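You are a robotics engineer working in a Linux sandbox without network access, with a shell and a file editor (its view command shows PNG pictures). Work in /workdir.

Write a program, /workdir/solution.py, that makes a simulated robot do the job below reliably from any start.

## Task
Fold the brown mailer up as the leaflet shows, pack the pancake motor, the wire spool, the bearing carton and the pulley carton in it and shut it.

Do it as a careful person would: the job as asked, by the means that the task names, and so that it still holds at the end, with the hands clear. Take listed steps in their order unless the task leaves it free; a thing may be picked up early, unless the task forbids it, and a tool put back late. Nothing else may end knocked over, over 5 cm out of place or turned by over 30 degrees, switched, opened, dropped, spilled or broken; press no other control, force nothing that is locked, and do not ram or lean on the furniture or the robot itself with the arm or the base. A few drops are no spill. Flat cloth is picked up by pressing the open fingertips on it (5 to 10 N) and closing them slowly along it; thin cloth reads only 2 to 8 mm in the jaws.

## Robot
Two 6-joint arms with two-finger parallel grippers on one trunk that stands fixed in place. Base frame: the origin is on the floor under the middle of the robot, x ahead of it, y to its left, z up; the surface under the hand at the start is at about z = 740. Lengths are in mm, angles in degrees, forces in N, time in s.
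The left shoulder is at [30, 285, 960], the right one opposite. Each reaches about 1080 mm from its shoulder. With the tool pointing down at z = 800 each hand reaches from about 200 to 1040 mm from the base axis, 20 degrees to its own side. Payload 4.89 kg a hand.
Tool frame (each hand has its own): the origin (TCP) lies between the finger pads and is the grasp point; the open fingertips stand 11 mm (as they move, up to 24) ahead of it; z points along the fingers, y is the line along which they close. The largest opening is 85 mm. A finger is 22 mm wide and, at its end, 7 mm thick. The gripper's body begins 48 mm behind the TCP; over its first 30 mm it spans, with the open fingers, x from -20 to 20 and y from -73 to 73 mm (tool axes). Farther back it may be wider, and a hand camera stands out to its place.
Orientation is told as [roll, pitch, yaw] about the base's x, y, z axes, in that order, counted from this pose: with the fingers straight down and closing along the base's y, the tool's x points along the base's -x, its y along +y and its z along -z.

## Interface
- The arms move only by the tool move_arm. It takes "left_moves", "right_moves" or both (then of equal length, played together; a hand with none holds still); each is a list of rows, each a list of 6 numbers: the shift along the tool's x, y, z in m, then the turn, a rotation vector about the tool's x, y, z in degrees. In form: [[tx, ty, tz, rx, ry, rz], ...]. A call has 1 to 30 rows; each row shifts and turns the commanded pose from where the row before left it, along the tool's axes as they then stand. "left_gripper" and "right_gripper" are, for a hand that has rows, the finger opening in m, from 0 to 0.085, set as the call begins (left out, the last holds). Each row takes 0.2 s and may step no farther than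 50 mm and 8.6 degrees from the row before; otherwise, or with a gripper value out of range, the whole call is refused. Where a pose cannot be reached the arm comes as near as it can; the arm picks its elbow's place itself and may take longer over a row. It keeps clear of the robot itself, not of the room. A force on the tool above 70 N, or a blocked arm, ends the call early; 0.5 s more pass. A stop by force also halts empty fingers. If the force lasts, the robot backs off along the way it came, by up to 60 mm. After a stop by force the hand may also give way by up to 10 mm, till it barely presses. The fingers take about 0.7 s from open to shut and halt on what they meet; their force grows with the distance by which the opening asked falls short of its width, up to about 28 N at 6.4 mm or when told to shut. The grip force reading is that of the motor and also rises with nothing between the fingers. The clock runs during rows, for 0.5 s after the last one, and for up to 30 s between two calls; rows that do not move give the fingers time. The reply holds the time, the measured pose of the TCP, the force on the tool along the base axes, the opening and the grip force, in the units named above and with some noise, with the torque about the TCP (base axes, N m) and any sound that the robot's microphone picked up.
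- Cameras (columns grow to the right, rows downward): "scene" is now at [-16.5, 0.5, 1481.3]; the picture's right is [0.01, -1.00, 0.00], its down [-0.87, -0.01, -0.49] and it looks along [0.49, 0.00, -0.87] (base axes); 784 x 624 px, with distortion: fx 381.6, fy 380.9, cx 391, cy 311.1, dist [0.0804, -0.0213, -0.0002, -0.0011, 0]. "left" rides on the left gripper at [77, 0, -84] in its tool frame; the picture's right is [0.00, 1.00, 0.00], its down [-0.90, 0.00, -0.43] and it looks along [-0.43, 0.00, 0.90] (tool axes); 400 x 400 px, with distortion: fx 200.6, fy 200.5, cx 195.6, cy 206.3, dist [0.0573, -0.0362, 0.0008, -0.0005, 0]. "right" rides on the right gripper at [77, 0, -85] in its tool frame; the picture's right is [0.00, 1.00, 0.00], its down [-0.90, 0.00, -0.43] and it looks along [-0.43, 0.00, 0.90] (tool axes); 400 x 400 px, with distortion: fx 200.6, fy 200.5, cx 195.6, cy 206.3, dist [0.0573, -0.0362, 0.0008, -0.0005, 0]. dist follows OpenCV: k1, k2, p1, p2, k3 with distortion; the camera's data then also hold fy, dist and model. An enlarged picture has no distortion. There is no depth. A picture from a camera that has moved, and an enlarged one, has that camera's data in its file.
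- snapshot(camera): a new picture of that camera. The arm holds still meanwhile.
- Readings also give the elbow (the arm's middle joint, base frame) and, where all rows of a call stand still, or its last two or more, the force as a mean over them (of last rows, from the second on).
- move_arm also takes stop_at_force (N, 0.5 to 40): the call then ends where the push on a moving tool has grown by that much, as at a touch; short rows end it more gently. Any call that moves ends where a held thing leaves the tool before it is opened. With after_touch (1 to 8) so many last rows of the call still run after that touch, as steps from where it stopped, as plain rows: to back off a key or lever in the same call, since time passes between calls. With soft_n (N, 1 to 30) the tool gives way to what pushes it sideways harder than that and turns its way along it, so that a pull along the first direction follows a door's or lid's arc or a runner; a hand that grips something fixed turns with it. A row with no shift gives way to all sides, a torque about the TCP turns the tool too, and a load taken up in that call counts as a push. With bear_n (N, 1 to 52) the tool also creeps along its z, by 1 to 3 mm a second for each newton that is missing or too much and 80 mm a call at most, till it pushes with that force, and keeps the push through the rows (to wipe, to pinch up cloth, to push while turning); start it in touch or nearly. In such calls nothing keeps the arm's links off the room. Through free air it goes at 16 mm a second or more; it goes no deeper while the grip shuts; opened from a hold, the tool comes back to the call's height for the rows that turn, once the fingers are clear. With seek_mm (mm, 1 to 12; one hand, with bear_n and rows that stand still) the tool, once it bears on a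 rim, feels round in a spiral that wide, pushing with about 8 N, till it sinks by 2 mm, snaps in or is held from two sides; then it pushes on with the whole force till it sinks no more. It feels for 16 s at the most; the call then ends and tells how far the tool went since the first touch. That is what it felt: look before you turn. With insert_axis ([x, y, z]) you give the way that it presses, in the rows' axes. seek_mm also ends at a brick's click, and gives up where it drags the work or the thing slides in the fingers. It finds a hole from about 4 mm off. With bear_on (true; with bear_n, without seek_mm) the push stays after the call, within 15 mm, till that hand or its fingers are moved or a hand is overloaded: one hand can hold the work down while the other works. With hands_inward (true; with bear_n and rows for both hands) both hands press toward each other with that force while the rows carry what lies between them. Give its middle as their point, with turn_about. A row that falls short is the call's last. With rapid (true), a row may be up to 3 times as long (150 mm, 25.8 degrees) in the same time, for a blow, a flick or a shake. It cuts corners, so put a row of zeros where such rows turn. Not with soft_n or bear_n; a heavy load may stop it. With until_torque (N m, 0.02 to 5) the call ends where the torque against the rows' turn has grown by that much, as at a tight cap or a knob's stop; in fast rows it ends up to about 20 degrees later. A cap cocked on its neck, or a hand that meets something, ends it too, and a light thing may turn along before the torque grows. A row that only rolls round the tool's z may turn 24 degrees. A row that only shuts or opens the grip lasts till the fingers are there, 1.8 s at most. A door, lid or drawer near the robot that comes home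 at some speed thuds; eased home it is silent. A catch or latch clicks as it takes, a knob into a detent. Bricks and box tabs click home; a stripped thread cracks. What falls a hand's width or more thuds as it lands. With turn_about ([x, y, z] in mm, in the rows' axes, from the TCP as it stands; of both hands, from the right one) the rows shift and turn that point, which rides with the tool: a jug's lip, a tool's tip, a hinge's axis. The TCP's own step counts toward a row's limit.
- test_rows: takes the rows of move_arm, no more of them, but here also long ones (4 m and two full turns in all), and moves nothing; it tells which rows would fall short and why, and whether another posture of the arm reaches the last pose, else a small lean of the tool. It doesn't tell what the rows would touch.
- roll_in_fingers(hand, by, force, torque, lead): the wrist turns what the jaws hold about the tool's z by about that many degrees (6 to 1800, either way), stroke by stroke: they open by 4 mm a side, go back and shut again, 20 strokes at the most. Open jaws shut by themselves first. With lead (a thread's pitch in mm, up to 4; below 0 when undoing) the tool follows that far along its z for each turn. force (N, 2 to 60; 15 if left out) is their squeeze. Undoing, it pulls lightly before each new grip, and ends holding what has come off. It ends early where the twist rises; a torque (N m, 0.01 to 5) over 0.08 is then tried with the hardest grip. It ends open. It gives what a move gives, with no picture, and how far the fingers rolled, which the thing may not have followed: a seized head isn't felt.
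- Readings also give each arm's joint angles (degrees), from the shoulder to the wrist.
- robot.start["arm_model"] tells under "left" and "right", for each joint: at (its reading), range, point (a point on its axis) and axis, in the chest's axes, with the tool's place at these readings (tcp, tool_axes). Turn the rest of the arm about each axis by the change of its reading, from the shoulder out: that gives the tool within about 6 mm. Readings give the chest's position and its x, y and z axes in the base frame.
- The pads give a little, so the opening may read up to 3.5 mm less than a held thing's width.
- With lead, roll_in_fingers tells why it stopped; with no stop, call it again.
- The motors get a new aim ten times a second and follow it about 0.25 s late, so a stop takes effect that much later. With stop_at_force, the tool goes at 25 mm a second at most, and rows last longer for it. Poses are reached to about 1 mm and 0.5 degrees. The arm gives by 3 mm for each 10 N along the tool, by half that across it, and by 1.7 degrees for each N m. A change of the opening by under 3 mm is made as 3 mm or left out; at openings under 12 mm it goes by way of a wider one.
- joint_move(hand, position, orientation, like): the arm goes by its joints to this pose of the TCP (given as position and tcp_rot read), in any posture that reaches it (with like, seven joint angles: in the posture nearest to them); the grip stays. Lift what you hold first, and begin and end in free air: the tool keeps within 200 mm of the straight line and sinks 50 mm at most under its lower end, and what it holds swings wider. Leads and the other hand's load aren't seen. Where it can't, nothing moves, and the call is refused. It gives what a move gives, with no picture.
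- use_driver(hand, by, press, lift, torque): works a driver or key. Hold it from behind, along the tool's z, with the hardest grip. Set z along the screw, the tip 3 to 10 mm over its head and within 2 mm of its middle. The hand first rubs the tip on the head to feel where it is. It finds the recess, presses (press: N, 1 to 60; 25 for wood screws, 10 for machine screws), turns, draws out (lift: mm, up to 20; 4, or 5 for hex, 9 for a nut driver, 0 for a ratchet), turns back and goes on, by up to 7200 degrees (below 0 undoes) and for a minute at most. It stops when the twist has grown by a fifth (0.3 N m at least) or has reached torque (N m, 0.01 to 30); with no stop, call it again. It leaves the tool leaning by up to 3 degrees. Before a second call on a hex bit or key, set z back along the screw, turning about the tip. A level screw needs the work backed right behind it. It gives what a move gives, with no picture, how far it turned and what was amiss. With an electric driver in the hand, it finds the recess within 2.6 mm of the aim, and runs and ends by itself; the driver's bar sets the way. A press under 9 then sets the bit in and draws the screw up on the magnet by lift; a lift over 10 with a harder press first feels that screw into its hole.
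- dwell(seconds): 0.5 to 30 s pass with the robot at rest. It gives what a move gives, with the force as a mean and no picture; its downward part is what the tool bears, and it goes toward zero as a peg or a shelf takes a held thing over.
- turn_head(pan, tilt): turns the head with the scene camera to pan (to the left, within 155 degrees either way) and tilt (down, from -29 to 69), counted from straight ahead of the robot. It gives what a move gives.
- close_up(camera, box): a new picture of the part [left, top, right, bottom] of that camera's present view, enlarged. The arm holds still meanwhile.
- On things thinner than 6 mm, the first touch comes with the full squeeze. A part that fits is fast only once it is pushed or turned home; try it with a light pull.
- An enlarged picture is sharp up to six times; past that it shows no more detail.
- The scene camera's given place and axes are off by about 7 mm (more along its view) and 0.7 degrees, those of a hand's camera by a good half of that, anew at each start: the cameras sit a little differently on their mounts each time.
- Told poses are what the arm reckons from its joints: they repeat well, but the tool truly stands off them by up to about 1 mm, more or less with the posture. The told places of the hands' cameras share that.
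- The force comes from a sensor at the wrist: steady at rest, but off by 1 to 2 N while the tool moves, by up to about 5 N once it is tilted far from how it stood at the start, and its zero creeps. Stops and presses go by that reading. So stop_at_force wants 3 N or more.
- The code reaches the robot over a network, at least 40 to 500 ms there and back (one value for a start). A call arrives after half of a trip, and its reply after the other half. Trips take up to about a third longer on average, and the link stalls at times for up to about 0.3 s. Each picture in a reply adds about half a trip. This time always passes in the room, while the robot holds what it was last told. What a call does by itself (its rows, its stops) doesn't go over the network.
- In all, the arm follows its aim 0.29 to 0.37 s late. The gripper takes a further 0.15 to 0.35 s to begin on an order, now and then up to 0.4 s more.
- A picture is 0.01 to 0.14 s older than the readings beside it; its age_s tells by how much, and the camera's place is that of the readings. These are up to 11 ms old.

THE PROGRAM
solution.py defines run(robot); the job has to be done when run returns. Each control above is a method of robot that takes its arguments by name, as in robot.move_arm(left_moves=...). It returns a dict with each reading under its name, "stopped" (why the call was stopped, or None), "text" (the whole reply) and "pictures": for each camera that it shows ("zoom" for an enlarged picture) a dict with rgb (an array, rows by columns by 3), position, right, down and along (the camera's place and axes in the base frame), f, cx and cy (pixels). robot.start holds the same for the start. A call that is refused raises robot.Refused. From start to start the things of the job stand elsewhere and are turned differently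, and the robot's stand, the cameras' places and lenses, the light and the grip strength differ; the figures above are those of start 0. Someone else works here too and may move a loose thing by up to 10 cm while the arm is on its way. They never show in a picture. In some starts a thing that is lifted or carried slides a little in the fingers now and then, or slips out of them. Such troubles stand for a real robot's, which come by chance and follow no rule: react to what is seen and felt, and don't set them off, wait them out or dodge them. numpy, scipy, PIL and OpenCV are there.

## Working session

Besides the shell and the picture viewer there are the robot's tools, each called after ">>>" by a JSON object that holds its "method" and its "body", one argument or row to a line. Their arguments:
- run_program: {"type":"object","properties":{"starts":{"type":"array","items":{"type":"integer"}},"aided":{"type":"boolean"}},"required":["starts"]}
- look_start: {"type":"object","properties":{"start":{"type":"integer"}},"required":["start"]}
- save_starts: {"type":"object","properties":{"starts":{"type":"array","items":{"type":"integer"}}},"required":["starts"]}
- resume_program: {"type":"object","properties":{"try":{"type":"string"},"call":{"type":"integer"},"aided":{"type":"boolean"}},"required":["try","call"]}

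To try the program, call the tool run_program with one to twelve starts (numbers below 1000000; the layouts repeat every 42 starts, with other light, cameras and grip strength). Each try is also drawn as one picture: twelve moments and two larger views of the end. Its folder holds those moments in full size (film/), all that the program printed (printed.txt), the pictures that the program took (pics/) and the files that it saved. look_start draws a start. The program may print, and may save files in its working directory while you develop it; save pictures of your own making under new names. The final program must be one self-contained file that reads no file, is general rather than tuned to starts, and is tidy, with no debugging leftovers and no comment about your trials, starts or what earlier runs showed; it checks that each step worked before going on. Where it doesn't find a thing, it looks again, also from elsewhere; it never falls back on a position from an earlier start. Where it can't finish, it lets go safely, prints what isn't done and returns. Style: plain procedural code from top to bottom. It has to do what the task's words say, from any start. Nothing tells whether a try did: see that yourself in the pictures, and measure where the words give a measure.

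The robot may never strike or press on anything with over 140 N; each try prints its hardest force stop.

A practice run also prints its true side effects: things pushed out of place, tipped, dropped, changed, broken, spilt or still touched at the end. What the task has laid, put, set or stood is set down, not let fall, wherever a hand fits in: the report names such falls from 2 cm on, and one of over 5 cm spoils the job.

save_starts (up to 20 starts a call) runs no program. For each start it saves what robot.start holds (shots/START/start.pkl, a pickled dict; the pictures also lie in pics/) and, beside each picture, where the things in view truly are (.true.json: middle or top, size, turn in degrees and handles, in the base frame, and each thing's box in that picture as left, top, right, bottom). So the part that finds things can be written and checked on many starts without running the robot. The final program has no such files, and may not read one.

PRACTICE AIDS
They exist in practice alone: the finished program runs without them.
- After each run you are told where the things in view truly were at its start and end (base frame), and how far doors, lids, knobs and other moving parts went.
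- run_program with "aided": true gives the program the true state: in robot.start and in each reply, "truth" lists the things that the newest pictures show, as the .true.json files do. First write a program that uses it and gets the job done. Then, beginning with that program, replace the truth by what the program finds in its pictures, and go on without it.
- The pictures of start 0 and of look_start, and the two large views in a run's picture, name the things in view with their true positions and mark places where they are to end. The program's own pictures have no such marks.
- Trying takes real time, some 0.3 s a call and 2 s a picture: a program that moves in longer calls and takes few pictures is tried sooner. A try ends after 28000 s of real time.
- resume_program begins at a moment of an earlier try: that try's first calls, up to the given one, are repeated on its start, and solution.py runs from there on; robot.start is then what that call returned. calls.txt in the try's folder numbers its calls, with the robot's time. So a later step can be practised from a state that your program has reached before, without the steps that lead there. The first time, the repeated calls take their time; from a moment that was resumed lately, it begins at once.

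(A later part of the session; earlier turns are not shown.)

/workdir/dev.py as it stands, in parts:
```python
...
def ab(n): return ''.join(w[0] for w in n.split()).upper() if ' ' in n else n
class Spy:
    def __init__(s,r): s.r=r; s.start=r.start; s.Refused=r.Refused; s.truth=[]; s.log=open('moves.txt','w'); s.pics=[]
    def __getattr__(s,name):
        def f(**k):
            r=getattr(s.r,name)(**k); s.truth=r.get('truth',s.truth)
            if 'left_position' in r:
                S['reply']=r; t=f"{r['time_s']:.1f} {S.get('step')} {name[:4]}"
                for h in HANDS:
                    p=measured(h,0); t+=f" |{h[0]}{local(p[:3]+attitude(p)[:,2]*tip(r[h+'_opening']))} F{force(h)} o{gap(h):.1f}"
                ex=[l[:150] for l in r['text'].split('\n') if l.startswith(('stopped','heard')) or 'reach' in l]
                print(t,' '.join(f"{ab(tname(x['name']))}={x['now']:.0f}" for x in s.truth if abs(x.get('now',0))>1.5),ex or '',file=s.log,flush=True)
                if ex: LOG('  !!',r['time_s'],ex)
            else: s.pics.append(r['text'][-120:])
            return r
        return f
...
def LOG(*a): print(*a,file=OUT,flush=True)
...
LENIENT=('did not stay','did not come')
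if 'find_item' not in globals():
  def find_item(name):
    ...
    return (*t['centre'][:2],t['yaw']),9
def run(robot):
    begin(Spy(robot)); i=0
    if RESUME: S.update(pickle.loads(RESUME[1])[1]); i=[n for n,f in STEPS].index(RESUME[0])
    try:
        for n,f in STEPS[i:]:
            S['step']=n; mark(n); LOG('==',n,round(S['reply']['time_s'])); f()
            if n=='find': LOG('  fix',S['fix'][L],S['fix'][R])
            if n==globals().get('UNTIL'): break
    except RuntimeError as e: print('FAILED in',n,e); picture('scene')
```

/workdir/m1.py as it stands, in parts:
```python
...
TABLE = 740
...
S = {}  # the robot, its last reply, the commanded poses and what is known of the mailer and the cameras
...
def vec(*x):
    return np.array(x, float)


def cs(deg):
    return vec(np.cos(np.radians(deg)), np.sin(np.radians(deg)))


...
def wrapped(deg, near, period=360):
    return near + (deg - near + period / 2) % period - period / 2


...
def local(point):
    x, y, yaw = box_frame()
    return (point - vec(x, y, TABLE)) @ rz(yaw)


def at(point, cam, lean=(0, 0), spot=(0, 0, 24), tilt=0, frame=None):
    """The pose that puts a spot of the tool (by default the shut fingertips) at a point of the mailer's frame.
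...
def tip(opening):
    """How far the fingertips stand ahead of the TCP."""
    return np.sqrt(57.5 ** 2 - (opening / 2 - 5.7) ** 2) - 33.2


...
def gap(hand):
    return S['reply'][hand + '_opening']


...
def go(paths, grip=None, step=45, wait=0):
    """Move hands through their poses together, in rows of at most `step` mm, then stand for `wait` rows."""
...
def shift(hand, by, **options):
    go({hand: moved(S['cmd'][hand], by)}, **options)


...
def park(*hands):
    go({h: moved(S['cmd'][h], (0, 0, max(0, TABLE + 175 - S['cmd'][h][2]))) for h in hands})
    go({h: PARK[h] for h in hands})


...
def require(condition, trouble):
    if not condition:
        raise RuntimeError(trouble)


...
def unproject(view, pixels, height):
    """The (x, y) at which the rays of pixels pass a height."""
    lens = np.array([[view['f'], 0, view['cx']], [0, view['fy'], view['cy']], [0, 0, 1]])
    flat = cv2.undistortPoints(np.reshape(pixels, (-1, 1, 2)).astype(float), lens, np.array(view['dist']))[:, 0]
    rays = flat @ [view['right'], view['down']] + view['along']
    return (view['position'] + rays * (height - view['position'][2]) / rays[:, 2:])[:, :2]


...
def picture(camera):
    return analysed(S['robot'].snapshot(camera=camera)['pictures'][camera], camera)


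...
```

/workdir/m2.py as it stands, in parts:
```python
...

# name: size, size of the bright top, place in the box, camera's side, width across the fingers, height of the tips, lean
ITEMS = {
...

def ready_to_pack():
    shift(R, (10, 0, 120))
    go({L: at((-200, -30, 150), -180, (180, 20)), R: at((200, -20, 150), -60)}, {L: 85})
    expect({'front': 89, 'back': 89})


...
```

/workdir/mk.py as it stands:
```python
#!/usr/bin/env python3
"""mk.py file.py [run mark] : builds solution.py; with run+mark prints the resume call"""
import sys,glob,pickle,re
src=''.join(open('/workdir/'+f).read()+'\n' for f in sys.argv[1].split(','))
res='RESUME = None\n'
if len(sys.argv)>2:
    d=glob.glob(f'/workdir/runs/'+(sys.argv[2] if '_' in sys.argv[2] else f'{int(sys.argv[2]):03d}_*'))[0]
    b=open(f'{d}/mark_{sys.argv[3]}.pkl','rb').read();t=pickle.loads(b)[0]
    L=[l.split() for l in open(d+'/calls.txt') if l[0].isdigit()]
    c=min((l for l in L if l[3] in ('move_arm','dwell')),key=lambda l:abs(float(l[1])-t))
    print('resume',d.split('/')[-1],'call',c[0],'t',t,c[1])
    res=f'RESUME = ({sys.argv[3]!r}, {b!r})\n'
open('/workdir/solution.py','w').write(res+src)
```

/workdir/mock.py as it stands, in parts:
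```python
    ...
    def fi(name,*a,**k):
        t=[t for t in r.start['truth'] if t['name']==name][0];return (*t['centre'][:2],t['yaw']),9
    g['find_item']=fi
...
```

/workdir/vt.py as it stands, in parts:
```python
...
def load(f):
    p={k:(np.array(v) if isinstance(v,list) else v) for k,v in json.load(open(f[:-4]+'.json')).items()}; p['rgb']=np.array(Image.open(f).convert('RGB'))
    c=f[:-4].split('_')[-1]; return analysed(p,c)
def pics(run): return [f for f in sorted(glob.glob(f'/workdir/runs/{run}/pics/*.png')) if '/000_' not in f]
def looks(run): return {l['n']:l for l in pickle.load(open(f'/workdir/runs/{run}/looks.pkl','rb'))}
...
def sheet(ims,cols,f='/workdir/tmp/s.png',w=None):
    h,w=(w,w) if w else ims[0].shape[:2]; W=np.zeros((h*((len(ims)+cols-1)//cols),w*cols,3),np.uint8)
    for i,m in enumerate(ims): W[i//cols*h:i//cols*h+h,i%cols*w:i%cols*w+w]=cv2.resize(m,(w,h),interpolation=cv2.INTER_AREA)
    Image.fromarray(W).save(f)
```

View /workdir/tmp/s.png

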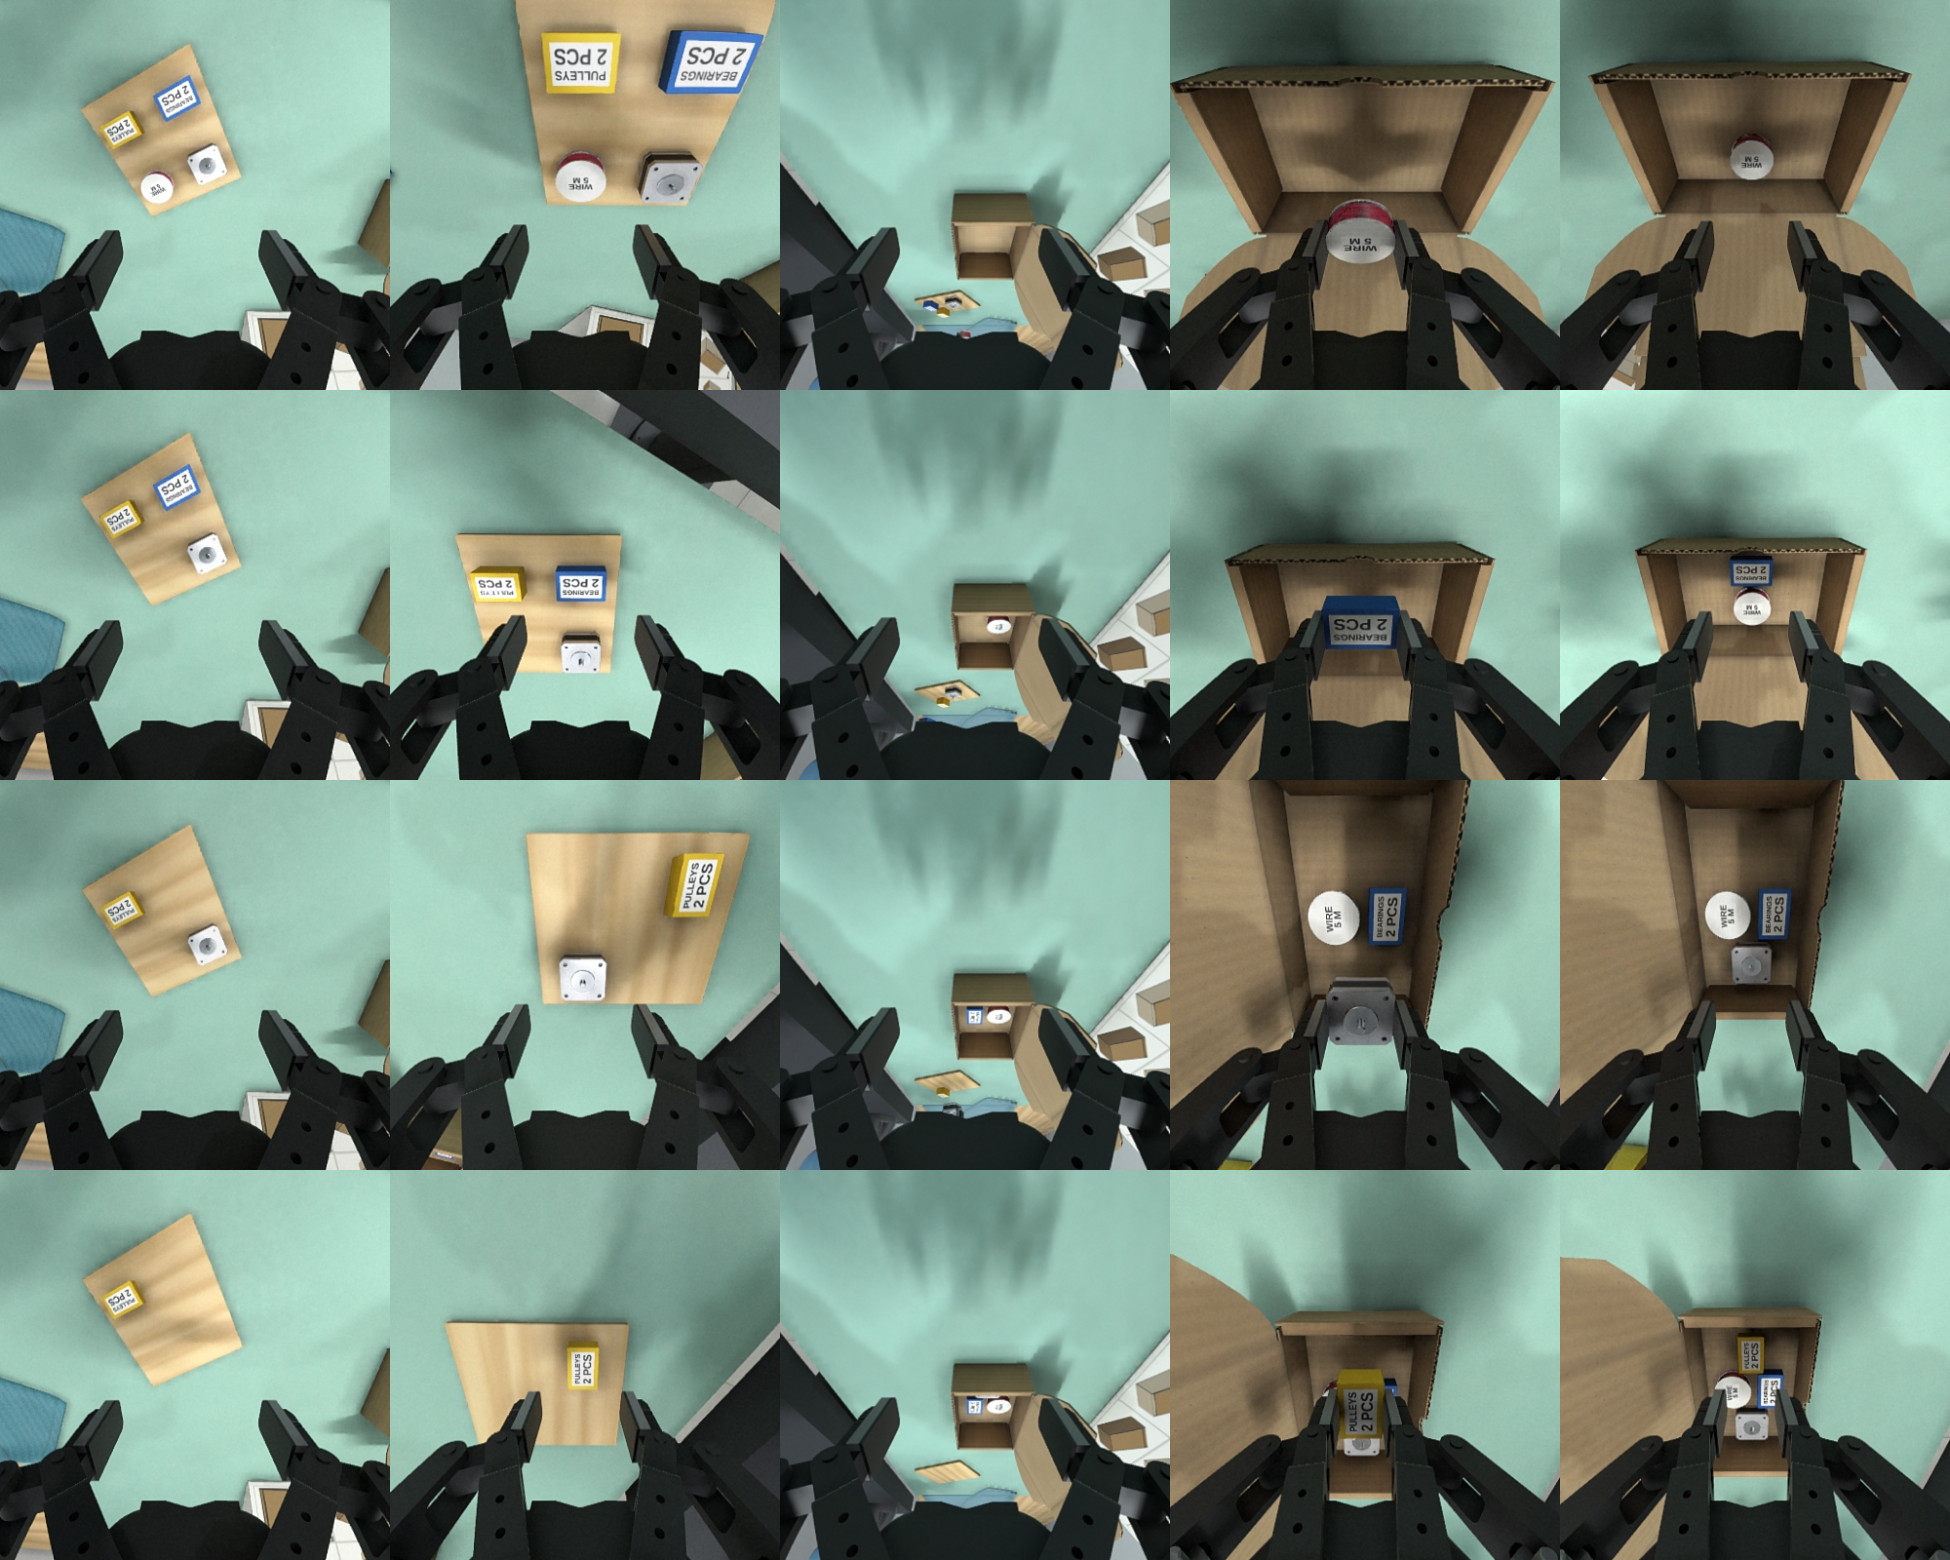

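```bash
cd /workdir && cat > tmp/e5.py <<'E'
exec(open('/workdir/vt.py').read())
P=pics('031_start8')
V=[load(P[n-1]) for n in (27,28,33,38,43,31,41,46)]+[load(f'/workdir/shots/{n}/pics/000_right.png') for n in (5,9,14,18)]
ims=[]
for v in V:
    red,blue,light=v['red'],v['blue'],v['light']
    m=np.zeros((400,400,3),np.uint8)
    m[v['mat']]=(0,90,0); m[v['card']]=(120,70,20)
    m[~v['mat']&~v['card']&(light>.3)]=255
    m[(blue>.42)&(red<0)]=(0,0,255); m[(blue<-.62)&(red<.55)]=(255,255,0); m[(red>.6)&(blue>0)]=(255,0,0)
    ims+=[v['rgb'],m]
sheet(ims,6,w=330)
v=V[1]
for p in ((190,40),(195,85),(310,35),(285,70),(195,158),(190,200),(270,175),(250,120),(225,190)): print(p,[round(float(v[k][p[1],p[0]]),2) for k in ('red','blue','light')])
print(json.load(open('/workdir/shots/5/pics/000_right.true.json')))
E
python3 tmp/e5.py | cut -c1-2500
```

```text
(190, 40) [0.36, -0.97, 1.08]
(195, 85) [0.24, 0.06, 1.27]
(310, 35) [-0.26, 0.55, 0.64]
(285, 70) [-0.11, 0.42, 0.24]
(195, 158) [1.06, 0.24, 0.27]
(190, 200) [0.23, 0.07, 1.23]
(270, 175) [0.22, 0.1, 0.89]
(250, 120) [0.36, -0.18, 0.92]
(225, 190) [0.38, -0.2, 0.89]
{'time_s': 0.0, 'things': [{'name': 'brown mailer', 'centre': [308.0, 211.0, 741.0], 'size': [186.0, 113.0, 3.0], 'yaw': -94.0, 'tilt': 0, 'foot_top_z': [740.0, 743.0]}, {'name': 'pancake motor', 'centre': [451.0, -177.0, 764.0], 'size': [42.0, 42.0, 30.0], 'yaw': -109.0, 'tilt': 0, 'foot_top_z': [749.0, 779.0], 'box': [201, 98, 238, 137]}, {'name': 'brown mailer inside', 'top': [312.0, 211.0, 743.0], 'size': [142.0, 86.0], 'yaw': -94.0}, {'name': 'wire spool', 'centre': [426.0, -249.0, 758.0], 'size': [44.0, 44.0, 18.0], 'yaw': -109.0, 'tilt': 0, 'foot_top_z': [749.0, 767.0], 'box': [152, 79, 185, 116]}, {'name': 'bearing carton', 'centre': [371.0, -149.0,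 758.0], 'size': [46.0, 30.0, 18.0], 'yaw': -109.0, 'tilt': 0, 'foot_top_z': [749.0, 767.0], 'box': [222, 27, 267, 71]}, {'name': 'pulley carton', 'centre': [346.0, -221.0, 759.0], 'size': [42.0, 28.0, 20.0], 'yaw': -109.0, 'tilt': 0, 'foot_top_z': [749.0, 769.0], 'box': [167, 0, 208, 47]}, {'name': 'spares board', 'centre': [399.0, -199.0, 744.0], 'size': [150.0, 170.0, 9.0], 'yaw': -109.0, 'tilt': 0, 'foot_top_z': [740.0, 749.0], 'box': [139, -26, 281, 152]}, {'name': 'mailer leaflet', 'centre': [742.0, 199.0, 873.0], 'size': [420.0, 193.0, 265.0], 'yaw': -79.0, 'tilt': 0, 'foot_top_z': [740.0, 1005.0], 'box': [284, 221, 435, 444]}, {'name': 'brown mailer tuck flap', 'centre': [557.0, 193.0, 741.0], 'handles': [[574.0, 192.0, 741.0]], 'moves': 'turns', 'axis': [-0.07, -1.0, 0.0], 'pivot': [531.0, 195.0, 741.0], 'now': -0.0, 'shut_open': [90.0, 0.0], 'box': [379, 165, 435, 198]}, {'name': 'brown mailer right lid wing', 'centre': [470.0, 96.0, 741.0], 'handles': [[481.0, 76.0, 741.0]], 'moves': 'turns', 'axis': [-1.0, 0.07, 0.0], 'pivot': [469.0, 118.0, 741.0], 'now': 0.0, 'shut_open': [90.0, 0.0], 'box': [364, 93, 420, 162]}, {'name': 'brown mailer lid', 'centre': [477.0, 199.0, 741.0], 'moves': 'turns', 'axis': [-0.07, -1.0, 0.0], 'pivot': [422.0, 203.0, 741.0], 'now': -0.0, 'shut_open': [90.0, 0.0], 'box': [385, 92, 434, 169]}, {'name': 'brown mailer back wall', 'centre': [393.0, 205.0, 741.0], 'moves': 'turns', 'axis': [-0.07, -1.0, 0.0], 'pivot': [364.0, 207.0, 741.0], 'now': -0.0, 'shut_open': [90.0, 0.0], 'box': [409, 55, 430, 96]}, {'name': 'brown mailer right back ear', 'centre': [384.0, 91.0, 741.0], 'handles': [[378.0, 72.0, 741.0]], 'moves': 'turns', 'axis': [-1.0, 0.07, 0.0], 'pivot': [387.0, 115.0, 741.0], 'now': 0.0, 'shut_open': [90.0, 0.0], 'box': [384,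 44, 430, 93]}, {'name': 'brown mai
```

View /workdir/tmp/s.png

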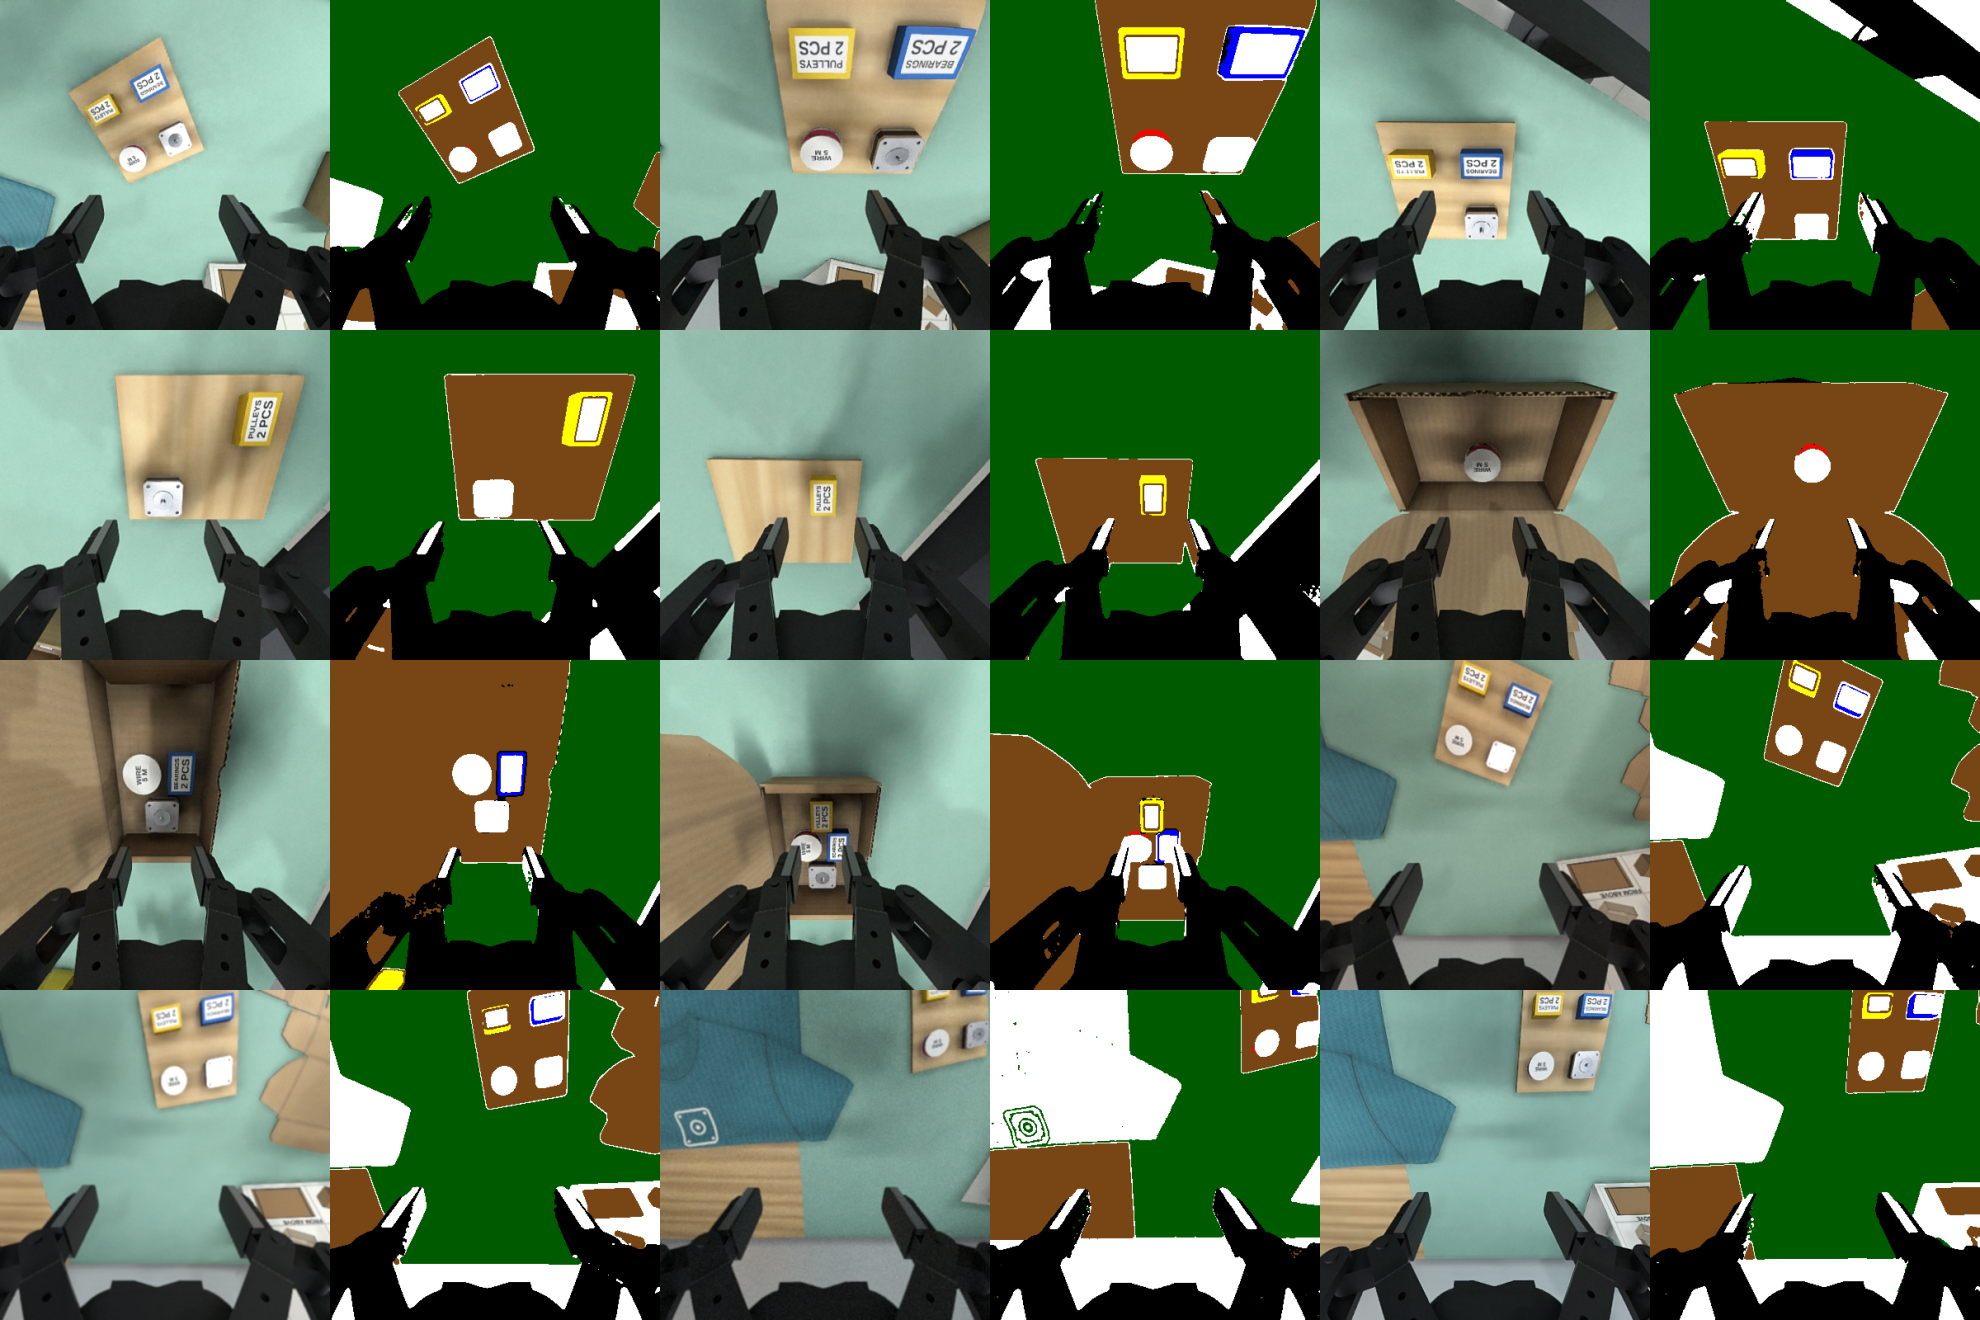

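```bash
cd /workdir && python3 - <<'E'
s=open('m2.py').read()
a=s.index("# name: size, size of the bright top");b=s.index("def ready_to_pack")
s=s[:a]+'''# name: height, place in the box, camera's side, height of the fingertips, lean toward the front
ITEMS = {
    'wire spool': (18, (2, 24), -90, 6, 16),
    'bearing carton': (18, (2, -21), -90, 6, 0),
    'pancake motor': (27, (-49, 0), 0, 10, 0),
    'pulley carton': (20, (50, 0), 0, 7, 0),
}


def spot_items(view):
    """The spares that a hand's camera shows in full, by name: frame along the long side, footprint, height of the floor."""
    red, blue = view['red'], view['blue']
    colours = {'bearing carton': (blue > .33) & (red < .1), 'pulley carton': (red + blue < -.22) & (red > .1),
               'wire spool': (red > .6) & (blue > 0)}
    mask = (~view['mat'] & ~view['card'] & (view['light'] > .25) | np.any(list(colours.values()), axis=0)).astype(np.uint8)
    mask = cv2.morphologyEx(cv2.morphologyEx(mask, cv2.MORPH_CLOSE, np.ones((3, 3))), cv2.MORPH_OPEN, np.ones((5, 5)))
    found = {}
    for contour in cv2.findContours(mask[:228], cv2.RETR_EXTERNAL, cv2.CHAIN_APPROX_NONE)[0]:
        if contour.min() < 1 or np.any(contour.max(axis=(0, 1)) > (398, 226)):
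            continue
        body = cv2.fillConvexPoly(np.zeros_like(mask), cv2.convexHull(contour), 1)
        around = cv2.dilate(body, np.ones((25, 25))) > body
        outline = cv2.convexHull(unproject(view, contour, TABLE + 28).astype(np.float32))
        shares = {name: colour[body > 0].mean() for name, colour in colours.items()}
        name = max(shares, key=shares.get)
        if shares[name] < .05:
            name = 'wire spool' if cv2.contourArea(outline) < .87 * np.prod(cv2.minAreaRect(outline)[1]) else 'pancake motor'
        floor = 0 if view['card'][around].mean() < .35 else 3 if in_box(outline.mean(axis=(0, 1))) else 9
        middle, size, yaw = cv2.minAreaRect(unproject(view, contour, TABLE + floor + ITEMS[name][0]).astype(np.float32))
        if 26 < max(size) < 66 and min(size) > (14 if shares[name] >= .05 else 30) and mask[body > 0].mean() > .85:
            found[name] = (*middle, yaw + 90 * (size[1] > size[0])), sorted(size, reverse=True), floor
    return found


def in_box(point):
    return np.all(np.abs(local(vec(*point, 0))[:2]) < (86, 56))


def overhead(point, heading, height=150):
    """The pose that has the right hand's camera straight above a point."""
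    return vec(*(vec(*point) - 77 * cs(heading)), TABLE + height - 55, heading, 0, 0)


def find_item(name):
    """Look for a spare from several places, then view it from straight above, turned as it is to be taken."""
    cam = ITEMS[name][2]
    for spot in ((390, -180), (400, -30), (330, -290), (500, -220), (440, 180), (260, -120)):
        go({R: overhead(spot, -180, 250)}, {R: 85})
        for attempt in range(4):
            view = picture(R)
            item = spot_items(view).get(name)
            if not item:
                break
            (x, y, yaw), size, floor = item
            yaw = -90 if name == 'wire spool' else wrapped(yaw, -90, 90 if size[1] > .85 * size[0] else 180)
            if attempt and np.hypot(*(view['position'][:2] - (x, y))) < 12:
                return (x, y, yaw), size, floor
            go({R: overhead((x, y), yaw + cam, 160)})
    raise RuntimeError(f'the {name} was not seen')


def pack(name):
    _, place, cam, depth, lean = ITEMS[name]
    frame, size, floor = find_item(name)
    width = size[cam == 0]

    def grasp(point, frame=None):
        return at(point, cam, (-90, lean), (0, 0, tip(width)), frame=frame)

    go({R: [grasp((0, 0, floor + 55), frame), grasp((0, 0, floor + depth), frame)]}, {R: width + 20}, step=25)
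    go({}, {R: width - 10}, wait=2)
    require(abs(gap(R) - width) < 7, 'the fingers missed the ' + name)
    width = gap(R)
    go({R: grasp((0, 0, 90), frame)})
    look(L)
    go({R: [grasp((190, -20, 95)), grasp((*place, 85))]})
    require(abs(gap(R) - width) < 4, f'the {name} slid from the fingers')
    picture(R)
    go({R: grasp((*place, 12 + depth))}, step=20)
    go({R: grasp((*place, 2.5 + depth))}, step=4)
    go({}, {R: width + 7}, wait=2)
    go({R: grasp((*place, 110))}, step=25)
    go({R: grasp((190, -20, 120))})


'''+s[b:]
open('m2.py','w').write(s)

s=open('dev.py').read()
a=s.index("if 'find_item' not in globals()");b=s.index("def run(robot)")
s=s[:a]+'''_spot=spot_items
def spot_items(view):
    f=_spot(view); T={t['name']:t for t in S['robot'].truth}; s=f"  spot#{len(S['robot'].pics)}"
    for n,(fr,size,floor) in f.items():
        s+=f" {ab(n)}:{vec(*size)}f{floor}"
        if n in T: s+=f"e{vec(fr[0]-T[n]['centre'][0],fr[1]-T[n]['centre'][1],0 if n=='wire spool' else wrapped(fr[2]-T[n]['yaw'],0,90))}"
        else: s+=f"?{vec(*fr)}"
    LOG(s); return f
'''+s[b:]
s=s.replace("""if abs(x.get('now',0))>1.5),ex or ''""","""if abs(x.get('now',0))>1.5),' '.join(f"{ab(x['name'])}{local(vec(*x['centre']))}y{x['yaw']:.0f}t{x['tilt']:.0f}" for x in s.truth if x['name'] in ITEMS and S.get('step') in PACKS),ex or ''""")
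s=s.replace("class Spy:","PACKS=('spow','carb','motp','carp')\nclass Spy:")
open('dev.py','w').write(s)
open('t1.py','w').write('''
def ready_flat():
    park(R)
    go({L: at((-200, -30, 150), -180, (180, 20)), R: at((200, -20, 150), -60)}, {L: 85})
def tpack(name):
    for k in range(2):
        try:
            pack(name); return
        except RuntimeError as e:
            LOG('  ERR',e); picture(R); go({},{R:70}); shift(R,(0,0,max(0,860-S['cmd'][R][2])))
look=lambda *a:0
STEPS=[('find',find_mailer),('ready',ready_flat),*[(name.split()[1][:3] + name[0], lambda name=name: tpack(name)) for name in ITEMS],('end',let_go)]
''')
s=open('mock.py').read()
s=s.replace("return (*t['centre'][:2],t['yaw']),9","g['go']({'right':g['overhead']((390,-180),-180,250)},{'right':85});g['go']({'right':g['overhead'](t['centre'][:2],t['yaw']+g['ITEMS'][name][2],160)});return (*t['centre'][:2],t['yaw']),t['size'][:2],9")
open('mock.py','w').write(s)
E
cat > tmp/e6.py <<'E'
exec(open('/workdir/vt.py').read())
S['box']=dict(x=455,y=205,yaw=-90)
for n in range(20):
    v=load(f'/workdir/shots/{n}/pics/000_right.png'); T={t['name']:t for t in json.load(open(f'/workdir/shots/{n}/pics/000_right.true.json'))['things']}
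    print(n,[(k[:5],vec(*s),fl,vec(f[0]-T[k]['centre'][0],f[1]-T[k]['centre'][1],wrapped(f[2]-T[k]['yaw'],0,90)) if k in T else f) for k,(f,s,fl) in spot_items(v).items()])
P=pics('031_start8'); S['fix']=looks('031_start8')[29]['fix']
for n in (27,28,31,32,33,36,37,38,41,42,43,46): print(n,[(k[:5],vec(*s),fl,vec(*f)) for k,(f,s,fl) in spot_items(load(P[n-1])).items()])
E
python3 tmp/e6.py | sed 's/array//g'; ./mk.py m1.py,m2.py,t1.py,dev.py; python3 mock.py 3
```

```text
0 []
total time 115 calls 58Traceback (most recent call last):
  File "/workdir/tmp/e6.py", line 5, in <module>
    print(n,[(k[:5],vec(*s),fl,vec(f[0]-T[k]['centre'][0],f[1]-T[k]['centre'][1],wrapped(f[2]-T[k]['yaw'],0,90)) if k in T else f) for k,(f,s,fl) in spot_items(v).items()])
                                                                                                                                                     ~~~~~~~~~~^^^
  File "<string>", line 277, in spot_items
KeyError: 'pancake motor'
```

```bash
cd /workdir && sed -i "s/        if 26 < max(size) < 66 and min(size) > (14 if shares\[name\] >= .05 else 30)/        if 26 < max(size) < 66 and min(size) > (14 if name in colours else 24)/" m2.py && python3 tmp/e6.py | sed 's/array//g'; ./mk.py m1.py,m2.py,t1.py,dev.py
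```

```text
0 []
1 [('panca', ([49.7, 43.2]), 9, ([ 2.3,  2.6, -1.8])), ('wire ', ([45.5, 44.3]), 9, ([ 0.2,  4.6, 23.7]))]
2 []
3 []
4 []
5 [('panca', ([43.5, 43.2]), 9, ([ 1.2, -1.4, -1.3])), ('wire ', ([44.4, 42.9]), 9, ([ 1.6,  0.5, 19.3])), ('beari', ([49.9, 35.5]), 9, ([ 3.7, -1.1, -0.4]))]
6 [('panca', ([43.3, 42.3]), 9, ([ 2.4, -2.4, -0.7])), ('wire ', ([43.4, 42.7]), 9, ([1.6, 1.2, 4.1]))]
7 []
8 []
9 [('wire ', ([44.2, 44.1]), 9, ([ -7.1,  -2.9, -10.2])), ('panca', ([43.8, 43.5]), 9, ([-5.1, -5.5,  0.7])), ('pulle', ([39.8, 26.7]), 9, ([-3.4, -1.9, -0.9])), ('beari', ([51.9, 35.7]), 9, ([-5.3, -3.2, -0.3]))]
10 []
11 []
12 []
13 []
14 [('wire ', ([45.2, 44.7]), 9, ([ -3.6,  -1.9, -32.2]))]
15 [('wire ', ([43.4, 42.9]), 9, ([ 4.1,  2. , -8.1])), ('panca', ([42.3, 41.7]), 9, ([ 4.9, -0.9,  0.7]))]
16 []
17 [('wire ', ([50.5, 43.5]), 9, ([  1.8,  -5.9, -19. ]))]
18 [('wire ', ([44.6, 42.1]), 9, ([ 4.5,  1.3, -1.3])), ('panca', ([46.8, 40. ]), 9, ([ 5.6, -1.8, -0.8])), ('pulle', ([45.1, 31.1]), 9, ([ 7.8, -1.1,  0.3])), ('beari', ([57., 36.]), 9, ([ 7.9, -2.2,  0.2]))]
19 []
27 [('wire ', ([44.5, 43.3]), 9, ([ 406.2, -216.1,   90.1])), ('panca', ([42.5, 41.9]), 9, ([ 370.8, -148.7,   26. ])), ('pulle', ([45.8, 28.5]), 9, ([ 329.9, -250.8,  114.7])), ('beari', ([49.4, 33. ]), 9, ([ 297.8, -184.7,  115.7]))]
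28 [('panca', ([44.3, 42.3]), 9, ([ 371.2, -151.9,   26.3])), ('wire ', ([49.2, 43.5]), 9, ([ 403.1, -217.3,   26.1])), ('pulle', ([42.2, 28.1]), 9, ([ 330.8, -252.4,  116. ])), ('beari', ([53.4, 31.6]), 9, ([ 298.7, -186.3,  115.9]))]
31 [('wire ', ([49.6, 42.9]), 3, ([478. , 210.2, 179.8]))]
32 [('panca', ([42.6, 41.6]), 9, ([ 370.7, -148.7,   25.8])), ('pulle', ([45.7, 28.7]), 9, ([ 330. , -250.8,  116.3])), ('beari', ([49.1, 33.1]), 9, ([ 297.8, -184.7,  115.9]))]
33 [('pulle', ([47.5, 33.1]), 9, ([ 326.7, -251.1,  116.1])), ('beari', ([48.4, 36.4]), 9, ([ 295.2, -185.7,  116.1]))]
36 []
37 [('panca', ([42. , 41.6]), 9, ([ 370.8, -148.6,   26.1])), ('pulle', ([46.3, 28.6]), 9, ([ 329.7, -250.9,  114.8]))]
38 [('pulle', ([41.9, 36. ]), 9, ([ 333.5, -250.9,  115.8]))]
41 [('panca', ([41.2, 40.8]), 3, ([458.2, 257.5, 179.7])), ('wire ', ([44.5, 43.9]), 3, ([480.8, 210.4, 179.8])), ('beari', ([48.3, 30.8]), 3, ([435.6, 209.4,  90.5]))]
42 [('pulle', ([46.2, 28.6]), 9, ([ 329.9, -250.7,  115.8]))]
43 [('pulle', ([45.3, 28.1]), 9, ([ 331.7, -255.7,  116.5]))]
46 []
```

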